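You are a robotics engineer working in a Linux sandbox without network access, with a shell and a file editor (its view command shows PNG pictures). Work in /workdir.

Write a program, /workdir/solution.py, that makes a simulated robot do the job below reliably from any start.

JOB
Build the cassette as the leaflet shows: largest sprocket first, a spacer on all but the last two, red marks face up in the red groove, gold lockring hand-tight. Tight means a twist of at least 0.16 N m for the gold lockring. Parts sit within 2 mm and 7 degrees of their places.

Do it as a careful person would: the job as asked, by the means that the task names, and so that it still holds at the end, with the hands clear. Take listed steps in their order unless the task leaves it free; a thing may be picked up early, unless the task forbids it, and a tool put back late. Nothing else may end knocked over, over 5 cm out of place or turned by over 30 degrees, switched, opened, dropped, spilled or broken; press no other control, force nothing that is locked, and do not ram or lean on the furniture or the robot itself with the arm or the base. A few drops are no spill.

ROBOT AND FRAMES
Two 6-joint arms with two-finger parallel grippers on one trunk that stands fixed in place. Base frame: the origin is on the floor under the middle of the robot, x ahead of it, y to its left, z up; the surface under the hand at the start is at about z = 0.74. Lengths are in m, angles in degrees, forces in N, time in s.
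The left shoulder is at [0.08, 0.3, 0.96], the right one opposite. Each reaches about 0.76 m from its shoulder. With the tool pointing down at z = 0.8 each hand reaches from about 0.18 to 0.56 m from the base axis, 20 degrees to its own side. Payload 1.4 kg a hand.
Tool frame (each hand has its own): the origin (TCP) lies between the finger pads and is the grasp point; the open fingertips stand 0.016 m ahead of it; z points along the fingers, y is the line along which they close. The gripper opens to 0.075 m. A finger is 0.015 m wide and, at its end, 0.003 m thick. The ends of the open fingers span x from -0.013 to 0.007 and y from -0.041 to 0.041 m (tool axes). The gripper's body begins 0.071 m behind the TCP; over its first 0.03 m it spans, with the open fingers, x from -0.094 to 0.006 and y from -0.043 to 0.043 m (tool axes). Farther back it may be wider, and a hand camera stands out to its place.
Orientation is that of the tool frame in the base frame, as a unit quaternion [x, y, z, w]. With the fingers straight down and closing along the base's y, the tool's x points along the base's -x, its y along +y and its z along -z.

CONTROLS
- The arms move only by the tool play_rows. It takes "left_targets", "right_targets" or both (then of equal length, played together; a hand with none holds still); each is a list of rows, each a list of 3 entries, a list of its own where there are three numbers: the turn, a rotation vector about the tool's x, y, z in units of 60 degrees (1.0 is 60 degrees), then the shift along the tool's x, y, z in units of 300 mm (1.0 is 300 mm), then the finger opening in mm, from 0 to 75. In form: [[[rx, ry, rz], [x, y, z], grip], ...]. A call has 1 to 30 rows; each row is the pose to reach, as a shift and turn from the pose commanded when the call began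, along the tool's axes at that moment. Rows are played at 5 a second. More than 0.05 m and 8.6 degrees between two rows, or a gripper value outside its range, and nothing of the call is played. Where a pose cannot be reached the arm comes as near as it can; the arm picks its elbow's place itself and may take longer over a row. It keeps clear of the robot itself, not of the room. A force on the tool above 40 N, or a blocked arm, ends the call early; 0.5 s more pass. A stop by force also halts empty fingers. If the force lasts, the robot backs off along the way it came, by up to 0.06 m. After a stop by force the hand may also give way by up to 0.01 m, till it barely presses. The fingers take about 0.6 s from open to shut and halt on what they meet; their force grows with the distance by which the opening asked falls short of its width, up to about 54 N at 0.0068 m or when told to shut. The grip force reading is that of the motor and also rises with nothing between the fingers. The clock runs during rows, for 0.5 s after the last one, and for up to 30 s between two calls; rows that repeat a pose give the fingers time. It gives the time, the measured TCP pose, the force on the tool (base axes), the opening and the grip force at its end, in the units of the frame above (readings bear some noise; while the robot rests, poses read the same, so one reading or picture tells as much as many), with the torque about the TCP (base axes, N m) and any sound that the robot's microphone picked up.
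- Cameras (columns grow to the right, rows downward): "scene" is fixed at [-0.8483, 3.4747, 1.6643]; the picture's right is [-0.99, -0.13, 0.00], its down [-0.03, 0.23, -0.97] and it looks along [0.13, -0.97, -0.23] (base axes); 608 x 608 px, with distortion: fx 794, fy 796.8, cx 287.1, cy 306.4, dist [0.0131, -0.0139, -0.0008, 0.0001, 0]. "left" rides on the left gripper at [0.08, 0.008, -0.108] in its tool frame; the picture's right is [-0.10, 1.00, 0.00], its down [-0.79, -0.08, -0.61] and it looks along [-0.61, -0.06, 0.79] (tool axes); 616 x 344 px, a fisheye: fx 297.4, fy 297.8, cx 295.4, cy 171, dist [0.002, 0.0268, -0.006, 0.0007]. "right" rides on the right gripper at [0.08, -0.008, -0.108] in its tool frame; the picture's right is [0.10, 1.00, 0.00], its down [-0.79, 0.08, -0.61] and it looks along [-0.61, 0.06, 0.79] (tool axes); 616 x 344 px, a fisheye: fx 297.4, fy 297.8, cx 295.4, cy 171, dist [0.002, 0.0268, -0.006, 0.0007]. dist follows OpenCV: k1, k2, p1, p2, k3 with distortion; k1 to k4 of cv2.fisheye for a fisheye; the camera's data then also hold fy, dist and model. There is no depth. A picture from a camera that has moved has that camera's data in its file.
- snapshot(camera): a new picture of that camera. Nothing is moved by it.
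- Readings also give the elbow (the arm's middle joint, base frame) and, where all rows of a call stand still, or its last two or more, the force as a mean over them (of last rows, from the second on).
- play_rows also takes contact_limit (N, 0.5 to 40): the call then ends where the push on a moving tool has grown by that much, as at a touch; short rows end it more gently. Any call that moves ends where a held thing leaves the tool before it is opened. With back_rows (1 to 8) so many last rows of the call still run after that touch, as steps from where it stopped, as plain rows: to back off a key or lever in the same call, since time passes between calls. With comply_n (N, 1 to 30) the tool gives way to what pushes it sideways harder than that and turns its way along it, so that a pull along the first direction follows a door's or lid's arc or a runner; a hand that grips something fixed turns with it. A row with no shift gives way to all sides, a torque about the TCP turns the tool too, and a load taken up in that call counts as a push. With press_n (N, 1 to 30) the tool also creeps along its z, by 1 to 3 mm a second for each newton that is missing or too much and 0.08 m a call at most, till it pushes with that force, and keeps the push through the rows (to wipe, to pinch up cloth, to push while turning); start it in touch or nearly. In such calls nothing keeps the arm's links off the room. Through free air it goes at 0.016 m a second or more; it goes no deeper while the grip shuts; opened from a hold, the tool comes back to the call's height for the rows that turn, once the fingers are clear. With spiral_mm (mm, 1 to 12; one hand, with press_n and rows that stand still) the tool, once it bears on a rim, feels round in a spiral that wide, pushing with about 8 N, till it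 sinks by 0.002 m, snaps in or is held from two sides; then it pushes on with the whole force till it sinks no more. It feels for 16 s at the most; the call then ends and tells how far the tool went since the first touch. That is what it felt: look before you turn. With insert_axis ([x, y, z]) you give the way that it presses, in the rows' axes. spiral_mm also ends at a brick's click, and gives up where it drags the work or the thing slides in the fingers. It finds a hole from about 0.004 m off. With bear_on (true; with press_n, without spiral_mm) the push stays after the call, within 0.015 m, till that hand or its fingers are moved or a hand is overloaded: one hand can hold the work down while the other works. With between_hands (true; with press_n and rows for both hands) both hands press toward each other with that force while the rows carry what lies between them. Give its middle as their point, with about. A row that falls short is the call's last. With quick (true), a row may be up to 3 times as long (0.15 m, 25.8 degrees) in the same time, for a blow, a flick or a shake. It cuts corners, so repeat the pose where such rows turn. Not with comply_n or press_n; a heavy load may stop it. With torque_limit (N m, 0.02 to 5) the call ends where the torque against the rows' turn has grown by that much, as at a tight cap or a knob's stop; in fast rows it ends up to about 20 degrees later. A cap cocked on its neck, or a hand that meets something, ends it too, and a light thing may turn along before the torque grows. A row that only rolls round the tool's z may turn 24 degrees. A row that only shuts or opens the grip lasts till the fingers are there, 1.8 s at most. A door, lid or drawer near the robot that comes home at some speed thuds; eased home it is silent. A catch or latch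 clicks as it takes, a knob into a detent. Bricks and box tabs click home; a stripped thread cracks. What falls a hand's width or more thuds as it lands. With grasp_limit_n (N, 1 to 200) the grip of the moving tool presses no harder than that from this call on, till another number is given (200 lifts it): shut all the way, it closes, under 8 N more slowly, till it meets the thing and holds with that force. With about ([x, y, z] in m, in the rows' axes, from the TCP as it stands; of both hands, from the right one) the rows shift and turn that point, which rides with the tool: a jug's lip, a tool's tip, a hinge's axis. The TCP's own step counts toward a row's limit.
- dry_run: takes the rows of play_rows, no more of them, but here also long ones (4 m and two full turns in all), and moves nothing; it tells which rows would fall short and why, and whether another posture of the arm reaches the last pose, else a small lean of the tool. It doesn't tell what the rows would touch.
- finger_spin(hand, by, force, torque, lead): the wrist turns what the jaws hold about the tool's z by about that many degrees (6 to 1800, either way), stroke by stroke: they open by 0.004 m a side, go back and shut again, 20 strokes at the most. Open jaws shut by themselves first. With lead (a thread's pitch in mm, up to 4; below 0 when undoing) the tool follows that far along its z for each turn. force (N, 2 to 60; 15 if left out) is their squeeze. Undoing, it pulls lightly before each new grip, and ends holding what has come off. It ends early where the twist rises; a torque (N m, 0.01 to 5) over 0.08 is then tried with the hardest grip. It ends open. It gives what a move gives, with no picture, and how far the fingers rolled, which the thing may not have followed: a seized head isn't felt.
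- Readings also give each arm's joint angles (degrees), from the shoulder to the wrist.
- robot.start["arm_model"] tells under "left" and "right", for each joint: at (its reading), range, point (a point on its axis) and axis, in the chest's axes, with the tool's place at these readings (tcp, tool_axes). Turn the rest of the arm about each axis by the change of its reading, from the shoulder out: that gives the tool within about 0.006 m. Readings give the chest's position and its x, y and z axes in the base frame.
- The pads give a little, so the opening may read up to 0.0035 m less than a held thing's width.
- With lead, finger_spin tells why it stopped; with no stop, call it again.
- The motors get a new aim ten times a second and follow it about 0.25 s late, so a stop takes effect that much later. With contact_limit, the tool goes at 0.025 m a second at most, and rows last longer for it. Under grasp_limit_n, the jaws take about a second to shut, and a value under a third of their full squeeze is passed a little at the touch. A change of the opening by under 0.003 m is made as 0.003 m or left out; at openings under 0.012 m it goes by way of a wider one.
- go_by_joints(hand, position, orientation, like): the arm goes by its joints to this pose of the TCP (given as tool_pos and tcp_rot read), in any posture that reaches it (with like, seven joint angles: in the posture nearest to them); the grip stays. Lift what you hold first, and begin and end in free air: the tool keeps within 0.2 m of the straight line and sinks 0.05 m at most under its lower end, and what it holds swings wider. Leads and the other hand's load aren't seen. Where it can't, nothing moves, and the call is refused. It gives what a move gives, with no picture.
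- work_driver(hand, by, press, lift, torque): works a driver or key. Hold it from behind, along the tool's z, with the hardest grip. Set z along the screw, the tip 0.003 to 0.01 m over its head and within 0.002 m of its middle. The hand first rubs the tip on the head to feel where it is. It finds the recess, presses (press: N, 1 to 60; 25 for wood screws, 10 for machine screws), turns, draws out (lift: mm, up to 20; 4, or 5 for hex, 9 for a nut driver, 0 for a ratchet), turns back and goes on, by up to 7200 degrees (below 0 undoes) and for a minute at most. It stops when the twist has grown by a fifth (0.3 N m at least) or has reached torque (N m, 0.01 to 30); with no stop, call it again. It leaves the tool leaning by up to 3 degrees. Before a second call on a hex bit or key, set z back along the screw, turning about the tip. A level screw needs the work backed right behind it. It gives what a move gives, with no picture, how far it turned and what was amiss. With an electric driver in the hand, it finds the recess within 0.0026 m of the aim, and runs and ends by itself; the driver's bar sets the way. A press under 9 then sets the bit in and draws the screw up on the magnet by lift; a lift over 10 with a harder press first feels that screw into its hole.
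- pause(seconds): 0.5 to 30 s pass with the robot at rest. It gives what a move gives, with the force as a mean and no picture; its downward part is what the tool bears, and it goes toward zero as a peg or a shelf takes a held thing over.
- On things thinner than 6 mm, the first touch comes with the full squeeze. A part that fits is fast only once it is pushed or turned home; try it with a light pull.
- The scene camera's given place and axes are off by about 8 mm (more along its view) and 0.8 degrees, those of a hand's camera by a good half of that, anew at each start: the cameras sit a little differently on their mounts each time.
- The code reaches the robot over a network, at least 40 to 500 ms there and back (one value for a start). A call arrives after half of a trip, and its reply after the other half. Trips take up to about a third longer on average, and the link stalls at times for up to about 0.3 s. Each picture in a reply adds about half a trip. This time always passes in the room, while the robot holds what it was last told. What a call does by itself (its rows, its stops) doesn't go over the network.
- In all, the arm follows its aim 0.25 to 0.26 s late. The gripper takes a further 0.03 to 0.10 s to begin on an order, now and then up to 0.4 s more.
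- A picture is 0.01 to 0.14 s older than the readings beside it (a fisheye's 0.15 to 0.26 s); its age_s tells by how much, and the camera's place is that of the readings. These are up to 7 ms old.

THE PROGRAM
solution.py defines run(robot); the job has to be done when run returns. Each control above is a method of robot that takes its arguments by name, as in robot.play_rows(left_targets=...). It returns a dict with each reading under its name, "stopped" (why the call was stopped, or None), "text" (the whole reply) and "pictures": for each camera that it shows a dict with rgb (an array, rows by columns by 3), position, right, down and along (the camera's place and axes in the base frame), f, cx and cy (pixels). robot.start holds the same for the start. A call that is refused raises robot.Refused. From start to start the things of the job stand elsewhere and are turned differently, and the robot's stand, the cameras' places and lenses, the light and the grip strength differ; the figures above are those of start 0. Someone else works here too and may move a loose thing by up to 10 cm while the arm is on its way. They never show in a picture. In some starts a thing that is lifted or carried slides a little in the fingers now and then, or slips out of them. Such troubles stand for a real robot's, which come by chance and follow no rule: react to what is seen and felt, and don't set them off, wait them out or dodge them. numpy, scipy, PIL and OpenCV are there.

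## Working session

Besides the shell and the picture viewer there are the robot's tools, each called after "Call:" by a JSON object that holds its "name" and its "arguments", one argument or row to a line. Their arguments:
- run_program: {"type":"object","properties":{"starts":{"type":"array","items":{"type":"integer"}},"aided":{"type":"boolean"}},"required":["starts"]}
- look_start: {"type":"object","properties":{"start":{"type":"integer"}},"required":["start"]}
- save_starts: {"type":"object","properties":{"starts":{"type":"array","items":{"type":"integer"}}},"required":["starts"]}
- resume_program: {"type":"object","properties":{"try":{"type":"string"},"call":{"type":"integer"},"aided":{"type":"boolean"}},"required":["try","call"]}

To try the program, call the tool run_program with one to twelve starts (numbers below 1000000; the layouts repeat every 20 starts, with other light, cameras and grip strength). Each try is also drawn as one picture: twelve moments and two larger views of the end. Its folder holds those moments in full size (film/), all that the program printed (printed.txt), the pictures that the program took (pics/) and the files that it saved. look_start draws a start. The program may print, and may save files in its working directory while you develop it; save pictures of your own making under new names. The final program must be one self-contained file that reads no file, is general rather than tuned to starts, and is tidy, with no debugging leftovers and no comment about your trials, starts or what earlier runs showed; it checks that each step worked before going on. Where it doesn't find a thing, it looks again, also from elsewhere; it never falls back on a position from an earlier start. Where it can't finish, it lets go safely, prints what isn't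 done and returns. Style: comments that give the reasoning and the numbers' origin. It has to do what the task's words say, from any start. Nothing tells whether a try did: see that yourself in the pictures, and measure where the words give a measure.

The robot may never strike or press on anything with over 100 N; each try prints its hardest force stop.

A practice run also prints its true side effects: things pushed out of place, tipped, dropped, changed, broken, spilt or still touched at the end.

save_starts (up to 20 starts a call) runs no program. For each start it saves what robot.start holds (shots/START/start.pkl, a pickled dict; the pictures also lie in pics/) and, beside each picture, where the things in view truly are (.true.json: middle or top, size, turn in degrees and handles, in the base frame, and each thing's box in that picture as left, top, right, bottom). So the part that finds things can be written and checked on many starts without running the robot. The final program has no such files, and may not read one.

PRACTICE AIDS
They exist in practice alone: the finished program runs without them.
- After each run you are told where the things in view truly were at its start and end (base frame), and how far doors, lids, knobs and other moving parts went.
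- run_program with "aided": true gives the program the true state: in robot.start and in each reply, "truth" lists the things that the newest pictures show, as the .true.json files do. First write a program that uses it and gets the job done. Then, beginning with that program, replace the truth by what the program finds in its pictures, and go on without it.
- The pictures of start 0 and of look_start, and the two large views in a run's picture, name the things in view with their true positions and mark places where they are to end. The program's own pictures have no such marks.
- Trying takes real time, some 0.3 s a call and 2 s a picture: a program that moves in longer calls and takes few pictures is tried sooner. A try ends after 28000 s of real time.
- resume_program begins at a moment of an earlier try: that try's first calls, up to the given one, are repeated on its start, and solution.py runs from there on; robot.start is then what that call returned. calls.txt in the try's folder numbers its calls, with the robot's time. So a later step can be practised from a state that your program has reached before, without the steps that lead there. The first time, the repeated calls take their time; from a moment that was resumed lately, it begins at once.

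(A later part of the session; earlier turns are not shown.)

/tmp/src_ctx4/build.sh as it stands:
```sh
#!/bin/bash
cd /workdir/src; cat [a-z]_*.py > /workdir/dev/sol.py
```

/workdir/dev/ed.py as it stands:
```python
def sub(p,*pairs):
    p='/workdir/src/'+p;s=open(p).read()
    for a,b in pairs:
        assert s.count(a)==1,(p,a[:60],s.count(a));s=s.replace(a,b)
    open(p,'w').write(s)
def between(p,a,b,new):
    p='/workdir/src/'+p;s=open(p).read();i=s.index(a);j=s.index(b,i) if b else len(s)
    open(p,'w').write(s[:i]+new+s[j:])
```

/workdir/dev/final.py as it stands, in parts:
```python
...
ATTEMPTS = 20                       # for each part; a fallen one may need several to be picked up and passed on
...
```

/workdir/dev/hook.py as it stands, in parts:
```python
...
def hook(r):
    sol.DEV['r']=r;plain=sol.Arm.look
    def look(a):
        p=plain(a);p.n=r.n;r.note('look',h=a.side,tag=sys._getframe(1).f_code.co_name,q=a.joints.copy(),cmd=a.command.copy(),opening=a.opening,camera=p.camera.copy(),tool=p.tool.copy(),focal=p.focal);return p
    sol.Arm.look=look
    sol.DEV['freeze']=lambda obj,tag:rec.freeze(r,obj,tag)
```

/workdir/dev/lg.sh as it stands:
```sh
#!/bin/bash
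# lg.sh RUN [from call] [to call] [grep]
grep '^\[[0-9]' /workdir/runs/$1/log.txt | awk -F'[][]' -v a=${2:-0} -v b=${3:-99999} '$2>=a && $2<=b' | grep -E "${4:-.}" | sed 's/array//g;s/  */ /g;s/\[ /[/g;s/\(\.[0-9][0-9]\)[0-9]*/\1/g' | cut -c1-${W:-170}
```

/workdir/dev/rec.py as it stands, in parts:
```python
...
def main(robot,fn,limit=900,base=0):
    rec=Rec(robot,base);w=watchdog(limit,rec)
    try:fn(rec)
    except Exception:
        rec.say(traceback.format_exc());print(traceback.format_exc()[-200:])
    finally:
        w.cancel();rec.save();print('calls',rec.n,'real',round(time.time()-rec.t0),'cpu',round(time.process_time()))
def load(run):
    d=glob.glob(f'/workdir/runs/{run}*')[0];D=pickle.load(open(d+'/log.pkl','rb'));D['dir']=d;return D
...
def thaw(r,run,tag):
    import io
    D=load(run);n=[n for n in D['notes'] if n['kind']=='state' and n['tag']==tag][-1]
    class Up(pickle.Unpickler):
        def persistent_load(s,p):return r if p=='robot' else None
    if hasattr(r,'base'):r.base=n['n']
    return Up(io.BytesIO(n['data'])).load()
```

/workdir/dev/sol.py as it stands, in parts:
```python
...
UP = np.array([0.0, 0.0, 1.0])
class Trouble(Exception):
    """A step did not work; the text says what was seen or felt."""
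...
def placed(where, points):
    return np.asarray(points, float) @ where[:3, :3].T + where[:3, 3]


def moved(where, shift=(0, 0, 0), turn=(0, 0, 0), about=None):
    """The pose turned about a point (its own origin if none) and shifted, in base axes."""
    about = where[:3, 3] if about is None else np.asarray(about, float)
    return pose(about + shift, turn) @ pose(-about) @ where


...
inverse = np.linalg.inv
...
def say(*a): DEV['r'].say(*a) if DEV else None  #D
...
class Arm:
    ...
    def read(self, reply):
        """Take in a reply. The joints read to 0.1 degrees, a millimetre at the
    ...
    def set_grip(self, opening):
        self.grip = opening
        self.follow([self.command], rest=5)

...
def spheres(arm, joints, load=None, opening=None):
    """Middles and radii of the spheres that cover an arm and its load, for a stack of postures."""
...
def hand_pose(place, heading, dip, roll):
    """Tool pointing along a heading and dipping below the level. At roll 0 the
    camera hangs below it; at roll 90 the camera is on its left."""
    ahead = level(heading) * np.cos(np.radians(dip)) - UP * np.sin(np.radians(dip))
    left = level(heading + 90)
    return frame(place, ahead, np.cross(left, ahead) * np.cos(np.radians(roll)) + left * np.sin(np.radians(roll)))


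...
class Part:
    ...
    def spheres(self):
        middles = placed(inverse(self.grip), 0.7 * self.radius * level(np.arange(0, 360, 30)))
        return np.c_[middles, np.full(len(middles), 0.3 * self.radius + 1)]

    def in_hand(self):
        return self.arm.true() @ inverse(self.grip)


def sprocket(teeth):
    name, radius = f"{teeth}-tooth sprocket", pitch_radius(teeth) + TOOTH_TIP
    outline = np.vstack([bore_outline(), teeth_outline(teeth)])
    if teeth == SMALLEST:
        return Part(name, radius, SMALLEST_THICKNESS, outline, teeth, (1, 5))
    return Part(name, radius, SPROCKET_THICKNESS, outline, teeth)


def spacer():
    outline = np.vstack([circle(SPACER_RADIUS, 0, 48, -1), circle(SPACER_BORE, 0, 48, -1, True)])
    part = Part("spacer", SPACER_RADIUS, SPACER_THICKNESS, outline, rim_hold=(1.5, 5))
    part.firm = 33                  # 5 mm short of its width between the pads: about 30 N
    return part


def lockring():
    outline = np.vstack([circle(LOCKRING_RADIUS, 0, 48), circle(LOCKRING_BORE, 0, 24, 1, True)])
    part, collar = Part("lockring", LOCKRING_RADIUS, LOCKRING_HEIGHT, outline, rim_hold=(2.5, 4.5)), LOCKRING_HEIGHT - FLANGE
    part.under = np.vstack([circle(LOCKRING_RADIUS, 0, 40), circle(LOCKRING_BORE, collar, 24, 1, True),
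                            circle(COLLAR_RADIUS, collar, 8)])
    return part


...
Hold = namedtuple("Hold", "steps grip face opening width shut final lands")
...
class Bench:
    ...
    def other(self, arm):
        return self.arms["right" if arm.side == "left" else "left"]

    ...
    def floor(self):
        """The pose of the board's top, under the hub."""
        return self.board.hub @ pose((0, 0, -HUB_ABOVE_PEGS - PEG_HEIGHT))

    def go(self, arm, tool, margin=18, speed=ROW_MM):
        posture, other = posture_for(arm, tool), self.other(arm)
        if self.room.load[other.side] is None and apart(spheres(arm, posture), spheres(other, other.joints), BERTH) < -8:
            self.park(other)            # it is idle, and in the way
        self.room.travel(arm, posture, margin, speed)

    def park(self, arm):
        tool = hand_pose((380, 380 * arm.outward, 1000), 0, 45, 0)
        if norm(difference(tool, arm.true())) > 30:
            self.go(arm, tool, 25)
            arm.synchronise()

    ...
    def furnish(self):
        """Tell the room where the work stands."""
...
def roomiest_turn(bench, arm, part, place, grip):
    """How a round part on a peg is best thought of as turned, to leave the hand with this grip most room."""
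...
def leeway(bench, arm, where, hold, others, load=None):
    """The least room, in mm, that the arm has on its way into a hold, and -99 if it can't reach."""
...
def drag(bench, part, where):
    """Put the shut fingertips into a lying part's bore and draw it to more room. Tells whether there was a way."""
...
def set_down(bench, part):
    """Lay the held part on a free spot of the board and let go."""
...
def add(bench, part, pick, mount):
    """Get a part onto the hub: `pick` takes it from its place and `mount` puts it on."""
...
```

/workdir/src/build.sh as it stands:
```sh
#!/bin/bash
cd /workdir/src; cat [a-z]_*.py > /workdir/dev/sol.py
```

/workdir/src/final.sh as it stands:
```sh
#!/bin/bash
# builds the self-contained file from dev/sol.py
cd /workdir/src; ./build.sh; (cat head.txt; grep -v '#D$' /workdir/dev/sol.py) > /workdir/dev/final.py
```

View /workdir/runs/036_start113/film.png

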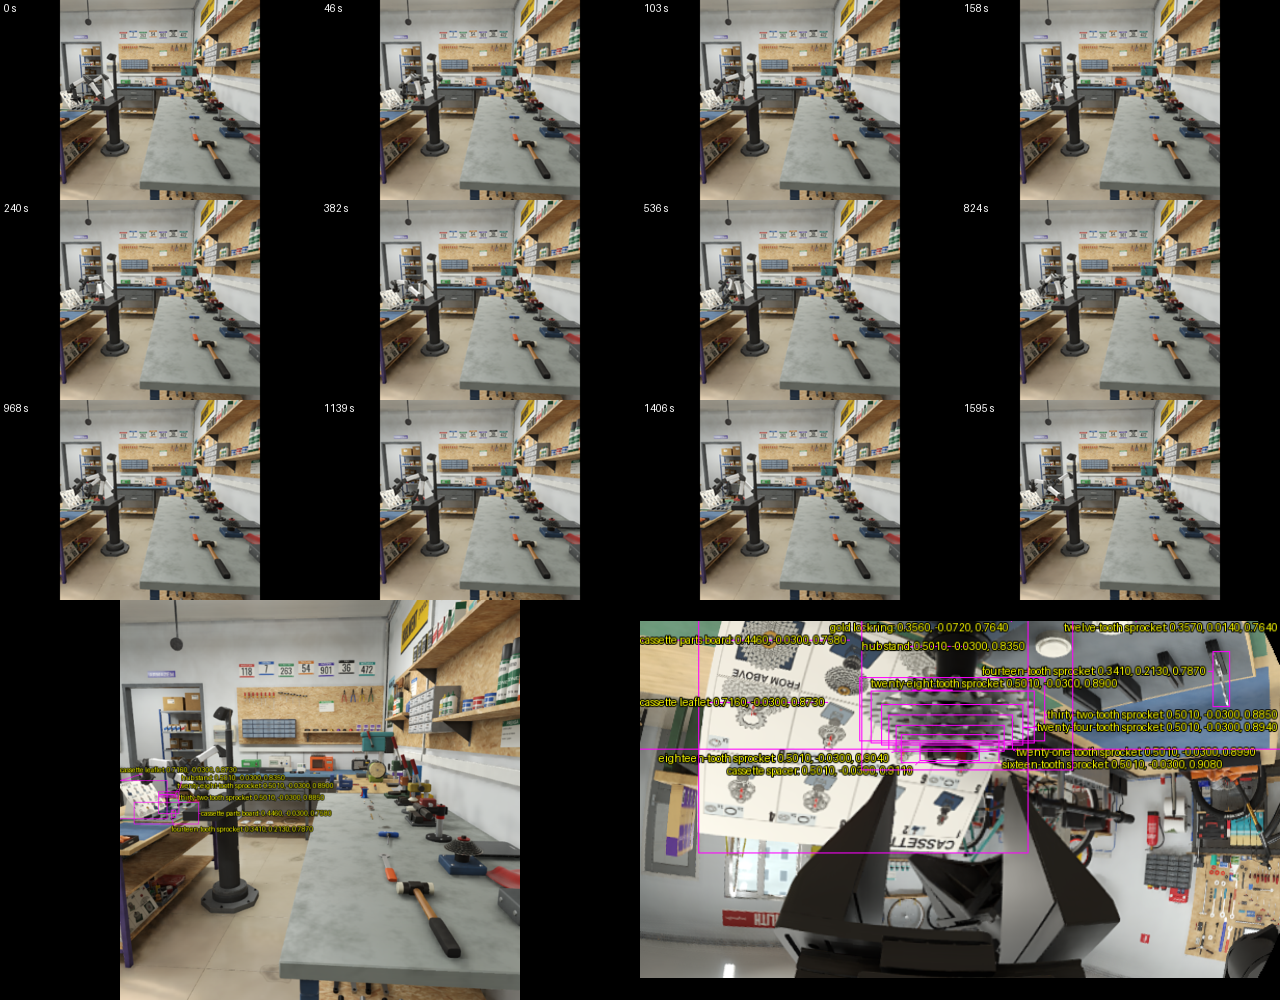

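```bash
cd /workdir; cat > /tmp/c.py <<'E'
import pickle,sys,numpy as np
np.set_printoptions(precision=1,suppress=True,linewidth=200)
L=pickle.load(open('/workdir/runs/036_start113/log.pkl','rb'))
print(type(L), len(L))
x=L[0] if isinstance(L,list) else list(L.items())[0]
print(str(x)[:600])
E
timeout 100 python /tmp/c.py; cat dev/calls.py | head -30; sed -n 150,237p src/b_arm.py
```

```text
<class 'dict'> 3
('log', [('start', {}, {'stopped': None, 'text': 'taken', 'time': 924.5, 'left_tool_pos': [0.5661, -0.0553, 0.9825], 'left_tcp_rot': [-0.44, 0.808, -0.391, -0.014], 'left_contact_force': [-0.9, 0.8, -0.5], 'left_ft_torque': [0.0, -0.05, -0.01], 'left_opening': 0.0, 'left_finger_force': 41.4, 'left_joint angles': [24.4, 52.2, 0.0, 47.5, 41.4, 63.0, 91.1], 'left_elbow': [0.2681, 0.2059, 1.122], 'right_tool_pos': [0.3949, -0.0348, 0.9258], 'right_tcp_rot': [0.574, -0.566, 0.387, -0.449], 'right_contact_force': [0.3, 0.3, -0.9], 'right_ft_torque': [0.01, 0.0, 0.01], 'right_opening': 0.008, 'right_
import sys,re;sys.path.insert(0,'dev')
import rec,numpy as np
def show(run,a,b):
    D=rec.load(run)
    for n in range(a,b+1):
        name,kw,r=D['log'][n]
        h=next((h for h in('left','right') if h+'_targets' in kw or kw.get('hand')==h),None)
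        if h:print(n,name[:4],h[0],len(kw.get(h+'_targets',[])),np.round(300*np.array(kw[h+'_targets'][-1][1]),1) if h+'_targets' in kw else '',np.round(1000*np.array(r[h+'_tool_pos']),1),r[h+'_contact_force'],r[h+'_opening'],np.round(r[h+'_joint angles']).astype(int))
        else:print(n,name)
show(sys.argv[1],int(sys.argv[2]),int(sys.argv[3]))
        """Play joint commands, one to a row. Tells whether all were played."""
        for first in range(0, len(commands), ROWS):
            batch = commands[first:first + ROWS]
            steps = inverse(self.tool(self.command)) @ self.tool(np.array(batch))
            turns = Rotation.from_matrix(steps[:, :3, :3]).as_rotvec(degrees=True)
            rows = [[(turn / 60).tolist(), (step[:3, 3] / 300).tolist(), float(self.grip)]
                    for turn, step in zip(turns, steps)]
            try:
                reply = self.robot.play_rows(**{self.side + "_targets": rows}, **options)
            except self.robot.Refused as refusal:
                raise Trouble(f"the robot refused a move: {refusal}") from refusal
            self.read(reply)
            self.command, self.stopped = batch[-1], reply["stopped"]
            if reply["stopped"] or "out of reach" in reply["text"]:
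                self.command, self.command_known = self.joints.copy(), False
                return False
        return True

    def follow(self, path, speed=ROW_MM, rest=2, **options):
        """Command the postures in turn, at `speed` mm a row, then rest for some rows."""
        if not self.command_known:
            self.synchronise()
        commands, here = [], self.command
        for posture in path:
            change = posture - here
            tools = self.tool(here + np.linspace(0, 1, 21)[:, None] * change)
            shift = norm(np.diff(tools[:, :3, 3], axis=0), axis=1).max()
            turn = Rotation.from_matrix(tools[1:, :3, :3] @ inverse(tools[:-1, :3, :3])).magnitude().max()
            count = int(20 * max(shift / speed, np.degrees(turn) / ROW_DEGREES * ROW_MM / max(speed, 10))) + 1
            commands += [here + change * k / count for k in range(1, count + 1)]
            here = posture
        return self.play_commands(commands + commands[-1:] * rest, **options)

    def line(self, goals):
        """Postures along straight lines through true poses; None if they leave the arm's reach."""
        start, path = self.true(self.command), [self.command]
        for goal in goals:
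            way = difference(goal, start)
            count = int(max(norm(way[:3]) / 8, norm(way[3:]) / 4)) + 1
            for k in range(1, count + 1):
                path.append(self.solve(moved(start, way[:3] * k / count, way[3:] * k / count), path[-1], margin=0.7, within=8))
                if path[-1] is None:
                    return None
            start = goal
        return path[1:]

    def try_slide(self, *goals, speed=8, **options):
        """Command the hand along straight lines through true poses. Tells whether it went unstopped."""
        path = self.line(goals)
        if path is None:
            raise Trouble(f"the {self.side} hand can't reach {goals[-1][:3, 3].round()}")
        return self.follow(path, speed, **options)

    def slide(self, *goals, **options):
        if not self.try_slide(*goals, **options):
            raise Trouble(f"the {self.side} hand was stopped: {self.stopped or 'out of reach'}")

    def lag(self):
        return difference(self.true(self.command), self.true())

    def led(self, goal, lag=None):
        """The command for a goal, if the hand trails it as it trails its command now."""
        lag = self.lag() if lag is None else lag
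        return moved(goal, lag[:3], lag[3:])

    def pushing(self, goal, force):
        """The joint command with which the soft joints hold the hand at the goal while it exerts a force."""
        joints = self.solve(goal)
        if joints is None:
            raise Trouble(f"the {self.side} hand can't reach {goal[:3, 3].round()}")
        torques = np.degrees(force @ self.jacobian(joints + self.errors(joints))[0][:3]) / 1000
        return np.clip(joints + torques / STIFFNESS, self.low + 0.7, self.high - 0.7)

    def lower_to(self, goal, within, back=UP):
        """Come down on a true pose from the side `back`, in free air, to within so many mm.

        The joints stick and slip, so a small nudge either does nothing or jumps.
        Coming down anew with a corrected aim ends more alike each time."""
        self.slide(self.led(goal), speed=5)
        for _ in range(4):
            if norm(difference(goal, self.true())[:3]) < within:
                break
            # In free air the hand hangs below its command, or at most 4 mm above it.
            if self.lag()[2] < -9:
                raise Trouble(f"the {self.side} hand came down on something")
            aim = self.led(goal)
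            self.slide(moved(aim, 12 * back), aim, speed=4)
```

```bash
cd /workdir; cat > /tmp/c.py <<'E'
import pickle,sys,numpy as np
np.set_printoptions(precision=1,suppress=True,linewidth=200)
L=pickle.load(open('/workdir/runs/036_start113/log.pkl','rb'))['log']
for a,b in ((414,419),(505,511)):
  for n in range(a-340,b-340+1):
    name,kw,r=L[n]
    h='right'
    if h+'_tool_pos' in r: print(n+340,name[:4],len(kw.get(h+'_targets',[])),np.round(300*np.array(kw[h+'_targets'][-1][1]),1) if h+'_targets' in kw else '',np.round(1000*np.array(r[h+'_tool_pos']),1),r[h+'_contact_force'],r[h+'_ft_torque'],r[h+'_opening'],r[h+'_finger_force'])
  print()
E
timeout 100 python /tmp/c.py; grep -n "def holds" -B2 -A48 src/[c-k]*.py | cut -c1-190 | sed 's/^src.[a-z_]*.py.//'
```

```text
415 play 5 [ 5.  -1.  23.3] [ 384.8 -114.9  791.2] [-0.4, -0.1, 0.9] [-0.02, 0.0, -0.05] 0.0181 0.1
416 play 6 [ 3.6 -0.2 12.8] [ 386.3 -115.   778.4] [-0.3, -0.1, 0.5] [-0.04, 0.02, 0.0] 0.0181 0.1
417 play 8 [ 2.6  1.3 12.2] [ 384.6 -115.3  768.6] [0.0, -0.1, 4.5] [0.01, -0.06, 0.01] 0.0179 0.0
418 play 6 [0. 0. 0.] [ 386.9 -114.4  768.5] [0.2, 0.0, 2.2] [-0.02, 0.03, 0.02] 0.0008 54.2
419 play 20 [-10.   -3.2 -39.5] [ 386.2 -114.6  799.2] [0.9, 0.0, -0.3] [0.04, -0.05, -0.02] 0.0008 54.0

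506 play 5 [ 7.2  0.1 22.8] [ 542.7 -151.1  791.9] [-0.8, -0.2, -1.0] [-0.02, -0.01, 0.04] 0.0181 0.2
507 play 6 [ 2.7 -0.1 13.7] [ 543.4 -152.5  775.5] [-3.4, -0.6, 0.2] [0.0, -0.01, -0.02] 0.0181 0.2
508 play 10 [ 0.7  1.5 -2.6] [ 541.5 -149.6  778.3] [0.0, 0.1, -0.3] [-0.03, 0.0, 0.01] 0.0181 0.0
509 play 8 [ 0.9 -1.3 12.4] [ 544.3 -149.5  769.3] [-0.6, -0.9, 2.1] [-0.02, -0.01, -0.01] 0.0181 0.1
510 play 6 [ 0. -0.  0.] [ 546.1 -147.1  774.6] [0.9, 0.8, 0.2] [-0.01, -0.02, 0.0] 0.0 41.0
511 go_b 0  [ 546.4 -146.8  775.4] [-0.3, -0.2, 0.0] [0.01, 0.01, 0.0] 0.0 41.5

87-
88-
89:def holds(part, lying=False):
90-    """All holds of a part: by its faces, across its rim, or with one finger in its bore."""
91-    shapes = []                     # grip, shifts of the steps before it, and the last five fields
92-    if part.teeth:
93-        for roll in (1, -1):
94-            grip = face_grip(part, roll)
95-            tips = -placed(grip, (0, 0, TIP_Z))[0]
96-            out = tips - part.radius - 14
97-            # The camera is in the plane of the pads, so the hand has to stand beside the sprocket to see it.
98-            shifts = [(tips, 0, 100), (out, 0, 45), (out, 0, 0)]
99-            shapes.append((grip, shifts, 24, part.thickness, 0, not part.rim_hold, False))
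100-    above, depth = [45 * UP, 20 * UP], min(part.thickness, FLANGE) / 2
101-    for dip in (25, 35, DIP, 55, 65, 78, 90):
102-        # Where the part lies on something, the pads can't reach below it.
103-        grip = rim_grip(0, dip, *(part.rim_hold if part.rim_hold and not lying else (depth, max(depth, 2))))
104-        if part.rim_hold:
105-            shapes.append((grip, above, 2 * part.radius + 14, 2 * part.radius, part.firm, dip == DIP, True))
106-        if part.name != "lockring":
107-            # The pad is flat and the bore is round, so the inner finger stays up to 2 mm short of its wall.
108-            inner = TAB_RADIUS - 2 if part.teeth else SPACER_BORE - 1
109-            wall = part.radius - inner
110-            for side in (1, -1):
111-                astride = moved(grip, (0, side * (inner + wall / 2), 0))
112-                shapes.append((astride, above, wall + (19 if part.teeth else 14), wall, 0, False, True))
113-    found = []
114-    for grip, shifts, *sizes, final, lands in shapes:
115-        for face in (np.eye(4), part.flip):
116-            # A pad that comes between two teeth of the smallest sprocket would slide into the gap.
117-            for heading in range(0, 360, 30 if part.teeth == SMALLEST else 15):
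118-                steps = [face @ pose(turn=heading * UP) @ moved(grip, shift) for shift in shifts + [(0, 0, 0)]]
119-                upright = face is not part.flip or not lands or part.name == "spacer"
120-                found.append(Hold(steps, steps[-1], face, *sizes, final and upright, lands))
121-    return found
122-
123-
124-def with_mark(picture, part, face):
125-    """The pose of a sprocket's face, turned to suit its red mark; None if this face shows none."""
126-    eye = placed(inverse(face), picture.camera[:3, 3])
127-    for pixel, _ in picture.red_spots():
128-        ray = picture.rays(pixel) @ face[:3, :3]
129-        spot = eye - ray * eye[2] / ray[2]
130-        if abs(norm(spot) - (SMALLEST_MARK_RADIUS if part.teeth == SMALLEST else MARK_RADIUS)) < 3.5:
131-            # The mark is in line with a tooth, and the teeth give the direction more exactly.
132-            turn = azimuth(spot) - wrapped(azimuth(spot) - 180, 360 / part.teeth)
133-            say("mark at", round(norm(spot), 1), round(azimuth(spot) - turn, 1))  #D
134-            return face @ pose(turn=(turn + 180) * UP)
135-    return None
136-
137-
```

```bash
cd /workdir; ls src; cat src/m_*.py src/n_*.py 2>/dev/null | grep -v '#D$' | head -230
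```

```text
a_base.py
a_const.py
a_dev.py
b_arm.py
build.sh
c_pic.py
d_fit.py
e_shapes.py
f_room.py
final.sh
g_survey.py
h_parts.py
head.txt
i_bench.py
j_picks.py
k_hub.py
l_rescue.py
m_main.py


# ---------------------------------------------------------------------------
# The job
# ---------------------------------------------------------------------------

# With the hub no farther off than this, an upright hand reaches all racks.
WORKING_X = 502
ATTEMPTS = 20                       # for each part; a fallen one may need several to be picked up and passed on


def withdraw(bench):
    """After a mishap, bring both hands into free air. A part stays in the fingers unless the hub holds on to it."""
    def on_hub():
        return norm(above_hub(bench, part)[:2]) < 25 and above_hub(bench, part)[2] < 8

    # A part may have slipped from one hand while the other moved, so both take in the newest readings.
    newest = max((arm.reply for arm in bench.arms.values()), key=lambda reply: reply["time"])
    for arm in bench.arms.values():
        arm.read(newest)
    part = bench.carried
    if part is not None and part.arm.holds() and on_hub():
        with suppress(Trouble):
            arm, height = part.arm, above_hub(bench, part)[2]
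            arm.slide(*[in_reach(arm, moved(arm.true(), (rise - height) * UP)) for rise in (10, 28)], speed=4)
    if part is not None and (not part.arm.holds() or on_hub()):
        bench.carry(part)
    for arm in bench.arms.values():
        if part is not None and arm is part.arm:
            continue
        with suppress(Trouble):
            if arm.holds():
                arm.set_grip(min(arm.opening + RELEASE, OPEN))
            if bench.room.gaps(arm, arm.joints)[:2].min() < 15:
                arm.try_slide(leaned(arm, arm.true() @ pose(-45 * UP), np.cross(UP, arm.true()[:3, 2])), speed=6)
        with suppress(Trouble):
            bench.park(arm)


def persist(bench, step, attempts=3):
    """Do a step that carries nothing. After a mishap, withdraw, look for the board anew, and try again."""
    for attempt in range(attempts):
        try:
            if attempt:
                bench.refind_board(*bench.arms.values())
            return step()
        except Trouble as trouble:
            withdraw(bench)
            if attempt == attempts - 1:
                raise
            print(f"Trying again: {trouble}.")


def find_again(bench, part):
    """Look for a part that isn't in a hand after a mishap, and pick it up if it lies about.
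    Tells whether it has dropped into its place on the hub."""
    near, where = part.lost_at, None
    if near is None:
        # It was never lifted, so the whole board may have been moved. Its own place is tried twice to each search.
        bench.refind_board(*bench.arms.values())
        if part.mishaps % 2:
            return False
        near = placed(bench.board.hub, bench.board.marks.get(part.teeth, part.peg))
    elif norm((near - bench.board.hub[:3, 3])[:2]) < 60:
        in_place, where = look_at_hub(bench, part)
        if in_place:
            return True
    where = locate(bench, part, near) if where is None else where
    if where is not None:
        bench.racked.discard(part.teeth)
        bench.furnish()
        part.lost_at = where[:3, 3]
        pick_up(bench, part, where)
    return False


def add(bench, part, pick, mount):
    """Get a part onto the hub: `pick` takes it from its place and `mount` puts it on."""
    picked = 0                      # the count of mishaps when it was last picked up
    for _ in range(ATTEMPTS):
        try:
            if part.arm is not None and part.mishaps >= picked + 4:
                set_down(bench, part)   # this grip doesn't lead anywhere
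            if part.arm is None:
                picked = part.mishaps
                if (part.mishaps or part.lost_at is not None) and find_again(bench, part):
                    break
            if part.arm is None:
                pick(bench, part)
                bench.racked.discard(part.teeth)
                bench.furnish()
            if part.name == "spacer" and not part.ready:
                # It is too slight for two hands; from a free spot it can be taken in a better way.
                set_down(bench, part)
                continue
            for _ in range(4):
                if not part.ready:
                    hand_over(bench, part)
            if not part.ready:
                raise Trouble(f"no grip on the {part.name} serves at the hub")
            mount(bench, part)
            break
        except Trouble as trouble:
            print(f"Trying again: {trouble}.")
            part.mishaps += 1
            withdraw(bench)
    else:
        raise Trouble(f"the {part.name} couldn't be put on")
    bench.top += part.thickness
    bench.furnish()


def add_spacer(bench, teeth):
    """Add the spacer for a sprocket, from its side of the board while there is one. The farthest come last:
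    they lie beside the stack, and a hand has room for them only when it can come over the emptied racks."""
    part, side = spacer(), bench.board.marks[teeth][1]
    bench.spacers.sort(key=lambda peg: (peg[1] * side > 0, -peg[0]))
    part.peg = bench.spacers.pop()
    add(bench, part, pick_spacer, put_on)


def add_smallest(bench):
    part = sprocket(SMALLEST)
    part.peg = bench.board.pegs[-1]
    add(bench, part, pick_smallest, put_on)


def add_lockring(bench):
    part = lockring()
    part.peg = bench.board.lockring
    wrench = Wrench(bench, part)
    add(bench, part, pick_lockring, wrench.set_on)
    persist(bench, wrench.tighten)


def prepare(bench):
    """Find the work, draw the board within reach, and turn the smallest sprocket."""
    def draw_near():
        for _ in range(3):
            if bench.board.hub[0, 3] > WORKING_X + 12:
                bench.shift_board(WORKING_X - bench.board.hub[0, 3])

    bench.survey()
    persist(bench, draw_near)
    # If it doesn't turn on its peg, it can still be turned by passing it from hand to hand.
    with suppress(Trouble):
        persist(bench, lambda: turn_smallest(bench), 2)


def tidy_up(bench):
    """Lay down what is still held, and push the board back to where it stood."""
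    if bench.carried is not None:
        set_down(bench, bench.carried)
    for _ in range(3):
        if abs(bench.pulled) > 25:
            bench.shift_board(bench.pulled - 8)


def run(robot):
    bench = Bench(robot)
    steps = [("preparing", partial(prepare, bench))]
    for teeth in RACKED:
        steps.append((f"the {teeth}-tooth sprocket", partial(add, bench, sprocket(teeth), pick_racked, put_on)))
        if teeth != RACKED[-1]:
            steps.append(("its spacer", partial(add_spacer, bench, teeth)))
    steps += [("the smallest sprocket", partial(add_smallest, bench)), ("the lockring", partial(add_lockring, bench))]
    for number, (_, step) in enumerate(steps):
        try:
            step()
        except Trouble as trouble:
            print(f"Stopped: {trouble}. Not done: {', '.join(name for name, _ in steps[number:])}.")
            break
    else:
        print("The cassette is built and its lockring is tight.")
    try:
        persist(bench, partial(tidy_up, bench))
    except Trouble as trouble:
        print(f"Not tidied up: {trouble}.")
    withdraw(bench)
```

```bash
cd /workdir
cat > dev/t_drag2.py <<'E'
import sys;sys.path.insert(0,'/workdir/dev')
import rec,sol,hook,numpy as np
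from sol import *
def job(r):
    bench,_=rec.thaw(r,'033_start113','done11');hook.hook(r)
    for a in bench.arms.values():a.read(r.start)
    sol.ATTEMPTS=30
    def dropper(spots,then):
        def mount(bench,part):
            if not spots:return then(bench,part)
            a=part.arm;place=placed(bench.floor(),spots.pop(0));bench.park(bench.other(a))
            where=roomiest_turn(bench,a,part,place-22*UP,part.grip)
            bench.go(a,moved(where@part.grip,22*UP),12)
            g=a.grip;a.set_grip(a.opening+14);r.say('DROP',placed(inverse(bench.board.hub),part.in_hand()[:3,3]));a.set_grip(g)
            part.mishaps=0
            raise Trouble('injected drop')
        return mount
    def pr(*a):
        if part.mishaps>8:raise SystemError('stuck')
    sol.print=pr
    try:
        part=lockring();part.peg=bench.board.lockring;top=bench.top
        add(bench,part,pick_lockring,dropper([(12,92,55),(-42,95,55)],lambda b,p:None));print('lockring held')
        bench.top=top;bench.furnish()
        a=part.arm;bench.park(bench.other(a));place=placed(bench.floor(),(-90,215,25))
        try:set_down(bench,part)
        except Trouble as e:print(e)
        part=sprocket(14)
        add(bench,part,pick_racked,dropper([(12,-98,60),(-40,-100,60)],put_on));print('done')
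    except Trouble as e:print('gave up',e)
def run(robot):rec.main(robot,job,2200)
E
grep -n "def roomiest_turn" -A16 src/*.py | cut -c1-200; src/build.sh; cp dev/t_drag2.py solution.py; python -c "import ast;ast.parse(open('solution.py').read())"
```

```text
src/j_picks.py:61:def roomiest_turn(bench, arm, part, place, grip):
src/j_picks.py-62-    """How a round part on a peg is best thought of as turned, to leave the hand with this grip most room."""
src/j_picks.py-63-    def crowding(heading):
src/j_picks.py-64-        postures = [reach(arm, moved(rim_grip(heading, DIP, *part.rim_hold), place + rise * UP), 6) for rise in (0, 22, 48)]
src/j_picks.py-65-        if any(posture is None for posture in postures):
src/j_picks.py-66-            return np.inf
src/j_picks.py-67-        # The board and the peg are as near at any heading, so each box counts, the nearer the more.
src/j_picks.py-68-        gaps = bench.room.from_boxes(spheres(arm, np.array(postures), opening=2 * part.radius + 14)).min(0)
src/j_picks.py-69-        # After a mishap, chance brings up another heading.
src/j_picks.py-70-        chance = 0.05 * part.mishaps * bench.room.random.normal()
src/j_picks.py-71-        return np.exp(-gaps / 10).sum() + abs(heading + 20 * arm.outward) / 400 + chance
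src/j_picks.py-72-
src/j_picks.py-73-    heading = min(range(-80, 81, 5), key=crowding)
src/j_picks.py-74-    say("heading", heading, arm.side, part.peg)  #D
src/j_picks.py-75-    return pose(place, (heading - azimuth(grip[:3, 2])) * UP)
src/j_picks.py-76-
src/j_picks.py-77-
```

```bash
cd /workdir; python - <<'E'
s=open('dev/t_drag2.py').read()
old=s[s.index("            where=roomiest_turn"):s.index("            g=a.grip")]
new='''            o=bench.other(a);opts=[];rnd=bench.room.random
            for _ in range(500):
                tool=hand_pose((0,0,0),*rnd.uniform((-90,20,-110),(90,90,110)))
                tool=moved(tool,place-(tool@inverse(part.grip))[:3,3])
                room=leeway(bench,a,np.eye(4),Hold([tool],tool,None,a.opening+14,None,None,False,False),spheres(o,o.joints),part.spheres())
                opts.append((min(room,14)+20*abs((tool@inverse(part.grip))[2,2])-50*(room<5),tool))
            sc,tool=max(opts,key=lambda e:e[0]);r.say('DROP score',sc)
            bench.go(a,tool,12)
'''
s=s.replace(old,new).replace("[(12,92,55),(-42,95,55)]","[(12,-92,40),(-42,-95,40)]").replace("[(12,-98,60),(-40,-100,60)]","[(12,98,55),(-40,100,55)]")
s=s.replace("        a=part.arm;bench.park(bench.other(a));place=placed(bench.floor(),(-90,215,25))\n","")
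open('dev/t_drag2.py','w').write(s)
E
cat dev/t_drag2.py | sed -n 8,22p; cp dev/t_drag2.py solution.py; grep -n "^Hold\|Hold = " -A3 src/*.py | cut -c1-200; grep -n "def pick_lockring" -A12 src/*.py | cut -c1-200
```

```text
    def dropper(spots,then):
        def mount(bench,part):
            if not spots:return then(bench,part)
            a=part.arm;place=placed(bench.floor(),spots.pop(0));bench.park(bench.other(a))
            o=bench.other(a);opts=[];rnd=bench.room.random
            for _ in range(500):
                tool=hand_pose((0,0,0),*rnd.uniform((-90,20,-110),(90,90,110)))
                tool=moved(tool,place-(tool@inverse(part.grip))[:3,3])
                room=leeway(bench,a,np.eye(4),Hold([tool],tool,None,a.opening+14,None,None,False,False),spheres(o,o.joints),part.spheres())
                opts.append((min(room,14)+20*abs((tool@inverse(part.grip))[2,2])-50*(room<5),tool))
            sc,tool=max(opts,key=lambda e:e[0]);r.say('DROP score',sc)
            bench.go(a,tool,12)
            g=a.grip;a.set_grip(a.opening+14);r.say('DROP',placed(inverse(bench.board.hub),part.in_hand()[:3,3]));a.set_grip(g)
            part.mishaps=0
            raise Trouble('injected drop')
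src/h_parts.py:86:Hold = namedtuple("Hold", "steps grip face opening width shut final lands")
src/h_parts.py-87-
src/h_parts.py-88-
src/h_parts.py-89-def holds(part, lying=False):
src/j_picks.py:144:def pick_lockring(bench, part):
src/j_picks.py-145-    arm = bench.nearer(part.peg)
src/j_picks.py-146-    grip = usual_grip(bench, arm, part)
src/j_picks.py-147-    top = placed(bench.board.hub, (*part.peg[:2], LOCKRING_ABOVE_PEGS - HUB_ABOVE_PEGS))
src/j_picks.py-148-    where = roomiest_turn(bench, arm, part, top, grip)
src/j_picks.py-149-    lift_by_rim(bench, arm, part, see_lockring(bench, arm, part, where, grip, 45), grip)
src/j_picks.py-150-
src/j_picks.py-151-
src/j_picks.py-152-def see_smallest(bench, arm, part, grip):
src/j_picks.py-153-    """Go above the smallest sprocket and find its pose on its peg."""
src/j_picks.py-154-    middle = placed(bench.board.hub, bench.board.pegs[-1]) + 1.5 * UP
src/j_picks.py-155-    bench.park(bench.other(arm))
src/j_picks.py-156-    arm.grip = OPEN - 5
```

Call:
{"name": "resume_program", "arguments": {
  "try": "033_start113",
  "call": 340,
  "aided": true
}}

```text
start 113: the program did not end by itself; ended at 2691 s after 529 calls; force stops 0; side effects: none; picture: runs/037_start113/film.png
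truly, at the start (base frame, m): thirty-two-tooth sprocket middle [0.536, 0.215, 0.822], turned -90.0 degrees; cassette spacer middle [0.346, 0.092, 0.763], turned -90.0 degrees; twenty-eight-tooth sprocket middle [0.516, -0.275, 0.814], turned -90.0 degrees; cassette spacer middle [0.421, 0.092, 0.763], turned -90.0 degrees; twenty-four-tooth sprocket middle [0.466, 0.215, 0.806], turned -90.0 degrees; cassette spacer middle [0.496, 0.092, 0.763], turned -90.0 degrees; twenty-one-tooth sprocket middle [0.436, -0.275, 0.8], turned -90.0 degrees; cassette spacer middle [0.346, -0.152, 0.763], turned -90.0 degrees; eighteen-tooth sprocket middle [0.401, 0.214, 0.795], turned -90.0 degrees; cassette spacer middle [0.421, -0.152, 0.763], turned -90.0 degrees; sixteen-tooth sprocket middle [0.361, -0.277, 0.791], turned -90.0 degrees; cassette spacer middle [0.496, -0.152, 0.763], turned -90.0 degrees; fourteen-tooth sprocket middle [0.341, 0.213, 0.787], turned -90.0 degrees; twelve-tooth sprocket middle [0.356, 0.012, 0.764], turned -90.0 degrees; gold lockring middle [0.356, -0.072, 0.764], turned -90.0 degrees; red t-shirt middle [0.458, -0.576, 0.77], its own corners (two of the hem, then the upper outer ends) [[0.551, -0.503, 0.743], [0.414, -0.539, 0.742], [0.418, -0.559, 0.754], [0.541, -0.587, 0.741]], the middle of its top edge [0.398, -0.611, 0.745], 19% lying open
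truly, at the end (base frame, m): thirty-two-tooth sprocket middle [0.501, -0.03, 0.885], turned 89.0 degrees; twenty-eight-tooth sprocket middle [0.501, -0.03, 0.89], turned 90.0 degrees; cassette spacer middle [0.501, -0.03, 0.897], turned -98.0 degrees; twenty-four-tooth sprocket middle [0.501, -0.03, 0.894], turned 90.0 degrees; cassette spacer middle [0.501, -0.03, 0.906], turned -51.0 degrees; twenty-one-tooth sprocket middle [0.501, -0.03, 0.899], turned 90.0 degrees; eighteen-tooth sprocket middle [0.501, -0.03, 0.904], turned 90.0 degrees; cassette spacer middle [0.501, -0.03, 0.901], turned -83.0 degrees; sixteen-tooth sprocket middle [0.501, -0.03, 0.908], turned 90.0 degrees; cassette spacer middle [0.496, -0.154, 0.763], turned -95.0 degrees; fourteen-tooth sprocket middle [0.501, -0.03, 0.91], turned 90.0 degrees; twelve-tooth sprocket middle [0.357, 0.014, 0.764], turned 89.0 degrees; gold lockring middle [0.451, -0.197, 0.758], turned -142.0 degrees; red t-shirt middle [0.458, -0.576, 0.77], its own corners (two of the hem, then the upper outer ends) [[0.551, -0.503, 0.743], [0.414, -0.539, 0.742], [0.418, -0.559, 0.754], [0.541, -0.587, 0.741]], the middle of its top edge [0.398, -0.611, 0.745], 19% lying open; hub stand middle [0.501, -0.03, 0.835], turned -90.0 degrees; cassette parts board middle [0.446, -0.03, 0.758], turned -90.0 degrees
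lockring held
WATCHDOG
```

```bash
cd /workdir; cp dev/solution_034.py solution.py; W=150 dev/lg.sh 037_start113 0 9999 "DROP \[|TROUBLE|pick_up|drag|taken|STOPPED|SEATED|hand_over" | head -70
```

```text
[352] DROP [11.15 -91.78 -124.48]
[353] TROUBLE injected drop ('TRUE', [356.0, -72.0, 764.0], -90.0, 0)
[361] pick_up 0 False None
[361] drag 8 31 [4.4 -90.19 -167. ]
[361] dragging right [48.3 -12.94 0. ] 0 [0.75 0.03 -0.66] [-0.38 0.84 -0.4 ] 38
[367] dragged [-2.31 -0.6 -4.42 -0.27 0.03 -0.51] [-2.1 -0.2 -0.5] None
[368] TROUBLE the lockring had to be drawn into the open ('TRUE', [504.0, -119.0, 761.0], -125.0, 14)
[376] pick_up 4 False ('right', True, True, np.float64(1.0), 39, True, ([-0.18, 0.68, -0.71]))
[376] drag 8 45 [15.35 -89.73 -167. ]
[376] dragging right [43.3 -25. 0. ] 0 [0.16 0.71 -0.69] [-0.82 -0.28 -0.49] 37
[383] dragged [-4.4 3.33 -2.12 0.41 0.61 0.18] [-1.4 1. 1.3] None
[384] TROUBLE the lockring had to be drawn into the open ('TRUE', [516.0, -121.0, 759.0], -140.0, 7)
[392] pick_up 2 False ('right', True, False, np.float64(1.0), 39, True, ([0.71, 0.14, -0.69]))
[392] drag 8 53 [40.65 -96.94 -167. ]
[392] dragging right [17.32 -10. 0. ] 0 [0.24 0.51 -0.82] [-0.93 0.36 -0.05] 29
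[398] dragged [-0.38 2.98 -1.55 0.6 -0.1 0.18] [-1.7 0.7 1.1] None
[399] TROUBLE the lockring had to be drawn into the open ('TRUE', [539.0, -125.0, 758.0], -165.0, 0)
[407] pick_up 2 False ('right', True, True, np.float64(1.0), 39, True, ([0.18, 0.68, -0.71]))
[407] drag 8 84 [32.54 -105.04 -167. ]
[407] dragging right [20. 0. 0.] 0 [0.07 0.59 -0.8 ] [-0.52 -0.66 -0.54] 40
[413] dragged [-0.66 3.06 -3.29 -0.02 0.18 0.2 ] [-2.6 -0.4 0.6] None
[414] TROUBLE the lockring had to be drawn into the open ('TRUE', [534.0, -133.0, 758.0], -125.0, 0)
[422] pick_up 11 False ('right', True, True, np.float64(1.0), 39, True, ([-0. , 0.71, -0.71]))
[430] taken 37.90 38.6 54.5 [0.87 0.16 -4.3 0.1 -0.4 -0.11]
[433] DROP [-39.85 -96.11 -124.78]
[434] TROUBLE injected drop ('TRUE', [552.0, -132.0, 758.0], -139.0, 0)
[452] pick_up 2 False ('right', True, True, np.float64(1.0), 39, True, ([0. , 0.71, -0.71]))
[452] drag 2 125 [-34.51 -95.09 -167. ]
[452] dragging left [-60.62 35. 0. ] 0 [0.58 0.1 -0.81] [-0.79 0.33 -0.52] 33
[461] dragged [1.49 -0.17 -2.01 0.27 -0.06 0.02] [0.5 -1.3 -0.5] None
[462] TROUBLE the lockring had to be drawn into the open ('TRUE', [467.0, -125.0, 758.0], -176.0, 0)
[470] pick_up 8 False ('left', True, False, np.float64(1.0), 39, True, ([0.63, 0.42, -0.65]))
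[477] taken 37.90 38.6 54.5 [-0.25 -2.02 2.59 -0.83 -0.45 -0.6 ]
[480] hand_over left False True -1.0 95 [-0.15 0.99 0. 392.57 83.92 954.18] [0.15 -0.99 -0. ] [-0.15 0.99 0. ]
[484] TROUBLE the hands find no way to pass the lockring ('TRUE', [403.0, 71.0, 947.0], 28.0, 53)
[486] hand_over left False True -1.0 76 [0.15 0.98 0.09 391.37 96.9 968.59] [0.06 -0.97 -0.23] [0.15 0.98 0.09]
[492] taken 12.7 38.6 53.8 [2.01 -0.1 -0.85 0.09 0.44 -0.52]
[497] hand_over right True True 1.0 15 [0.23 0.83 -0.5 347.92 65.13 924.92] [0.23 0.83 -0.5 ] [-0.2 -0.95 -0.25]
[499] TROUBLE the lockring isn't where it was thought to be ('TRUE', [412.0, -21.0, 758.0], -7.0, 180)
[529] TROUBLE the lockring isn't where it was ('TRUE', [412.0, -21.0, 758.0], -7.0, 180)
[547] pick_up 4 False ('right', True, False, np.float64(-1.0), 39, True, ([0.71, -0. , -0.71]))
[547] drag 7 171 [-90.67 8.13 -167. ]
[547] dragging left [-10. -17.32 0. ] 0 [0.59 -0.25 -0.77] [-0.57 -0.8 -0.18] 32
[553] dragged [4.6 0.19 0.93 -0.47 -0.58 0.41] [-0.8 1.2 0.4] None
[554] TROUBLE the lockring had to be drawn into the open ('TRUE', [412.0, -21.0, 758.0], -7.0, 180)
[562] pick_up 0 False None
[562] drag 8 186 [-85.31 -4.05 -167. ]
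[562] dragging left [-20. 0. 0.] 0 [0.74 -0.29 -0.6 ] [-0.06 0.87 -0.49] 38
[568] dragged [6.74 -2.34 1.89 -0.69 -1.53 0.27] [0. -0.9 1. ] None
[569] TROUBLE the lockring had to be drawn into the open ('TRUE', [418.0, -35.0, 758.0], -6.0, 180)
[604] pick_up 25 False ('right', True, True, np.float64(1.0), 39, True, ([-0.27, -0.12, -0.95]))
[606] TROUBLE the lockring isn't where it was thought to be ('TRUE', [396.0, -28.0, 758.0], -4.0, 180)
[614] pick_up 16 True ('right', True, False, np.float64(-1.0), 39, True, ([-0.25, 0.05, -0.97]))
[614] drag 0 0 [-215.1 -228.06 -167. ]
[616] TROUBLE the lockring isn't where it was thought to be ('TRUE', [396.0, -28.0, 758.0], -4.0, 180)
[629] pick_up 6 True ('left', True, False, np.float64(-1.0), 39, True, ([0.71, 0. , -0.71]))
[629] drag 0 0 [-108.23 -0.08 -167. ]
[635] taken 37.90 38.6 54.0 [1.16 -1.7 -0. -0.39 -0.35 -0.06]
[638] hand_over left True True 1.0 90 [-0.14 -0.86 0.48 331.37 31.58 918.47] [-0.27 -0.92 -0.27] [0.78 0.44 -0.44]
[643] taken 37.8 38.6 54.1 [0.03 -0.17 -0.67 -0.38 0.05 -0.16]
[662] DROP [12.78 98.12 -111.11]
[663] TROUBLE injected drop ('TRUE', [341.0, 213.0, 787.0], -90.0, 90)
[671] pick_up 1 False ('left', True, False, np.float64(-1.0), 17, False, ([0.15, -0.72, -0.68]))
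[671] drag 8 30 [-8.3 95.98 -167. ]
[671] dragging left [70.71 70.71 0. ] 16 [0.43 -0.34 -0.83] [-0.88 0.03 -0.47] 39
[677] STOPPED stopped in row 18 (left hand): the force on the tool changed by as much as was asked; the commanded pose now lies on the row's line, as 
[677] dragged [-73.71 -76.03 0.37 -4.81 4.51 -3.34] [0.1 -0.1 0.7] stopped in row 18 (left hand): the force on the tool changed by as much as was aske
[679] TROUBLE the 14-tooth sprocket had to be drawn into the open ('TRUE', [495.0, 67.0, 762.0], -97.0, 162)
[687] pick_up 1 False ('left', True, False, np.float64(-1.0), 17, False, ([0.15, -0.73, -0.67]))
[687] drag 8 24 [-8.19 95.14 -167. ]
```

```bash
cd /workdir; W=150 dev/lg.sh 037_start113 687 9999 "DROP \[|TROUBLE|pick_up|drag|taken|SEATED|hand_over|landed" | head -60
```

```text
[687] pick_up 1 False ('left', True, False, np.float64(-1.0), 17, False, ([0.15, -0.73, -0.67]))
[687] drag 8 24 [-8.19 95.14 -167. ]
[687] dragging left [70.71 70.71 0. ] 16 [0.19 -0.4 -0.9 ] [-0.94 0.18 -0.28] 37
[693] landed [-0.38 -0.19 -4.66 -0.04 0.02 0.23] [-0.8 -0.1 1. ]
[694] dragged [-76.79 -75.71 1.4 -4.44 5.5 -1.99] [0.8 0. -0.4] stopped in row 17 (left hand): the force on the tool changed by as much as was asked; 
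[696] TROUBLE the 14-tooth sprocket had to be drawn into the open ('TRUE', [495.0, 67.0, 762.0], -97.0, 162)
[704] pick_up 0 False None
[704] drag 8 21 [-7.86 95.96 -167. ]
[704] dragging left [67.61 18.12 0. ] 16 [0.18 -0.33 -0.93] [-0.76 -0.65 0.09] 39
[709] landed [0.03 0.08 -3.39 0.01 -0.04 0.27] [-1.6 -0.1 0.1]
[710] dragged [-0.34 -1.67 -2.69 0.08 -0.03 -0.01] [-1.6 0.8 0.3] None
[711] TROUBLE the 14-tooth sprocket had to be drawn into the open ('TRUE', [495.0, 67.0, 762.0], -97.0, 162)
[719] pick_up 19 False ('left', True, False, np.float64(-1.0), 17, False, ([0.19, -0.01, -0.98]))
[721] TROUBLE the 14-tooth sprocket isn't where it was thought to be ('TRUE', [561.0, 81.0, 753.0], -108.0, 180)
[729] pick_up 20 True ('left', True, False, np.float64(-1.0), 17, False, ([0.18, 0.06, -0.98]))
[729] drag 1 98 [59.9 113.29 -167. ]
[729] dragging left [0. 50. 0.] 0 [0.27 -0.02 -0.96] [-0.93 -0.25 -0.26] 26
[733] landed [1.73 -0.71 -2.08 -0.12 -0.37 0.06] [0.5 -0.1 3.1]
[734] dragged [3.26 -6.37 -2.97 -1.11 -0.62 -0.01] [1.9 -0.9 2. ] None
[735] TROUBLE the 14-tooth sprocket had to be drawn into the open ('TRUE', [561.0, 81.0, 753.0], -108.0, 180)
[743] pick_up 13 False ('left', True, False, np.float64(-1.0), 17, False, ([0.19, 0.05, -0.98]))
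[749] taken 0.0 16.8 41.5 [3.62 -0.77 3.03 0.19 -0.87 -0.2 ]
[749] TROUBLE the 14-tooth sprocket isn't in the fingers ('TRUE', [564.0, 122.0, 753.0], -104.0, 180)
[758] pick_up 21 True ('left', True, False, np.float64(-1.0), 17, False, ([0.16, -0.09, -0.98]))
[758] drag 0 0 [61.72 157.85 -167. ]
[766] taken 13.2 16.8 54.2 [2.82 0.5 0.64 -0.06 -0.69 0.03]
[768] TROUBLE the left hand was stopped on its way: stopped in row 29 (left hand): the held thing left the tool; the commanded pose is now the measure
[777] pick_up 9 False ('left', True, False, np.float64(1.0), 17, True, ([0.21, -0.08, -0.97]))
[783] taken 13.29 16.8 53.7 [2.85 0.08 -2.43 -0.32 -0.34 0.12]
[785] hand_over left True False -1.0 -15 [-0.58 0.6 0.55 350.35 -81.74 867.47] [0.4 -0.68 -0.61] [0.38 0.8 -0.46]
[791] taken 0.8 1.8 54.4 [-0.01 0.42 0.75 0.3 -0.09 0.22]
[797] DROP [-41.9 101.16 -111.01]
[798] TROUBLE injected drop ('TRUE', [358.0, -86.0, 860.0], -164.0, 56)
[806] pick_up 2 False ('left', True, False, np.float64(-1.0), 17, False, ([0.12, -0.66, -0.74]))
[806] drag 1 49 [-56.41 94.27 -167. ]
[806] dragging left [19.32 -5.18 0. ] 0 [0.42 -0.24 -0.87] [-0.85 -0.45 -0.28] 21
[811] landed [0.19 -0.18 -2.15 -0.16 -0. -0.09] [-0.2 -0.4 1.3]
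[812] dragged [-13.15 2.85 -1.76 0.21 2.64 -0.42] [0.7 -0.9 0.4] stopped in row 8 (left hand): the force on the tool changed by as much as was asked; 
[814] TROUBLE the 14-tooth sprocket had to be drawn into the open ('TRUE', [446.0, 65.0, 760.0], -106.0, 165)
[822] pick_up 5 False ('left', True, False, np.float64(-1.0), 17, False, ([0.02, -0.74, -0.68]))
[822] drag 0 0 [-49.02 96.33 -167. ]
[828] taken 13.2 16.8 54.2 [-0.5 -0.38 -4.13 -0.1 -0.4 -0.12]
[830] hand_over left True False 1.0 -105 [-0.2 -0.31 -0.93 367.11 18.59 919.47] [-0.01 -0.95 -0.3 ] [0.13 0.93 -0.34]
[835] taken 0.8 1.8 53.6 [-0.38 0.04 1.23 0.06 0.19 0. ]
[840] hand_over right True False 1.0 0 [-0.69 0.14 -0.71 349.2 1.5 911.48] [0.64 0.59 -0.5 ] [0.17 -0.92 -0.35]
[846] taken 1.0 1.8 54.1 [0.07 0.08 1.04 -0.08 -0.07 0.26]
[865] SEATED 14-tooth sprocket [0.12 -0.22 1.27 -0.34 0.22 -0.35] 0.18 [('fourteen-too', [0.0, 0.0, -9.0], 90.0, 0)]
[865] TROUBLE the 14-tooth sprocket isn't seen on the stack ('TRUE', [501.0, -30.0, 910.0], 90.0, 0)
```

```bash
cd /workdir
PYTHONPATH=/workdir/dev python - <<'E'
from ed import *
sub('m_main.py',("ATTEMPTS = 20                       # for each part; a fallen one may need several to be picked up and passed on",
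"ATTEMPTS = 30                       # for each part; a fallen one may need ten to be drawn out, picked up and passed on"))
E
src/build.sh; src/final.sh; cp dev/final.py solution.py; python dev/names.py solution.py; wc -l solution.py; grep -nE "#D|say\(|note\(|open\(|pickle|truth" solution.py | head; awk 'length>130' solution.py | wc -l
(timeout 280 python dev/fake2.py A 2>&1 | tail -2) & (timeout 280 python dev/fake2.py D 2>&1 | tail -2); wait; diff dev/solution_034.py solution.py | grep -c '^[<>]'
```

```text
unused globals {'run'}
unused attrs set() methods {'__init__'}
2596 solution.py
0
The cassette is built and its lockring is tight.
The cassette is built and its lockring is tight.
107
```

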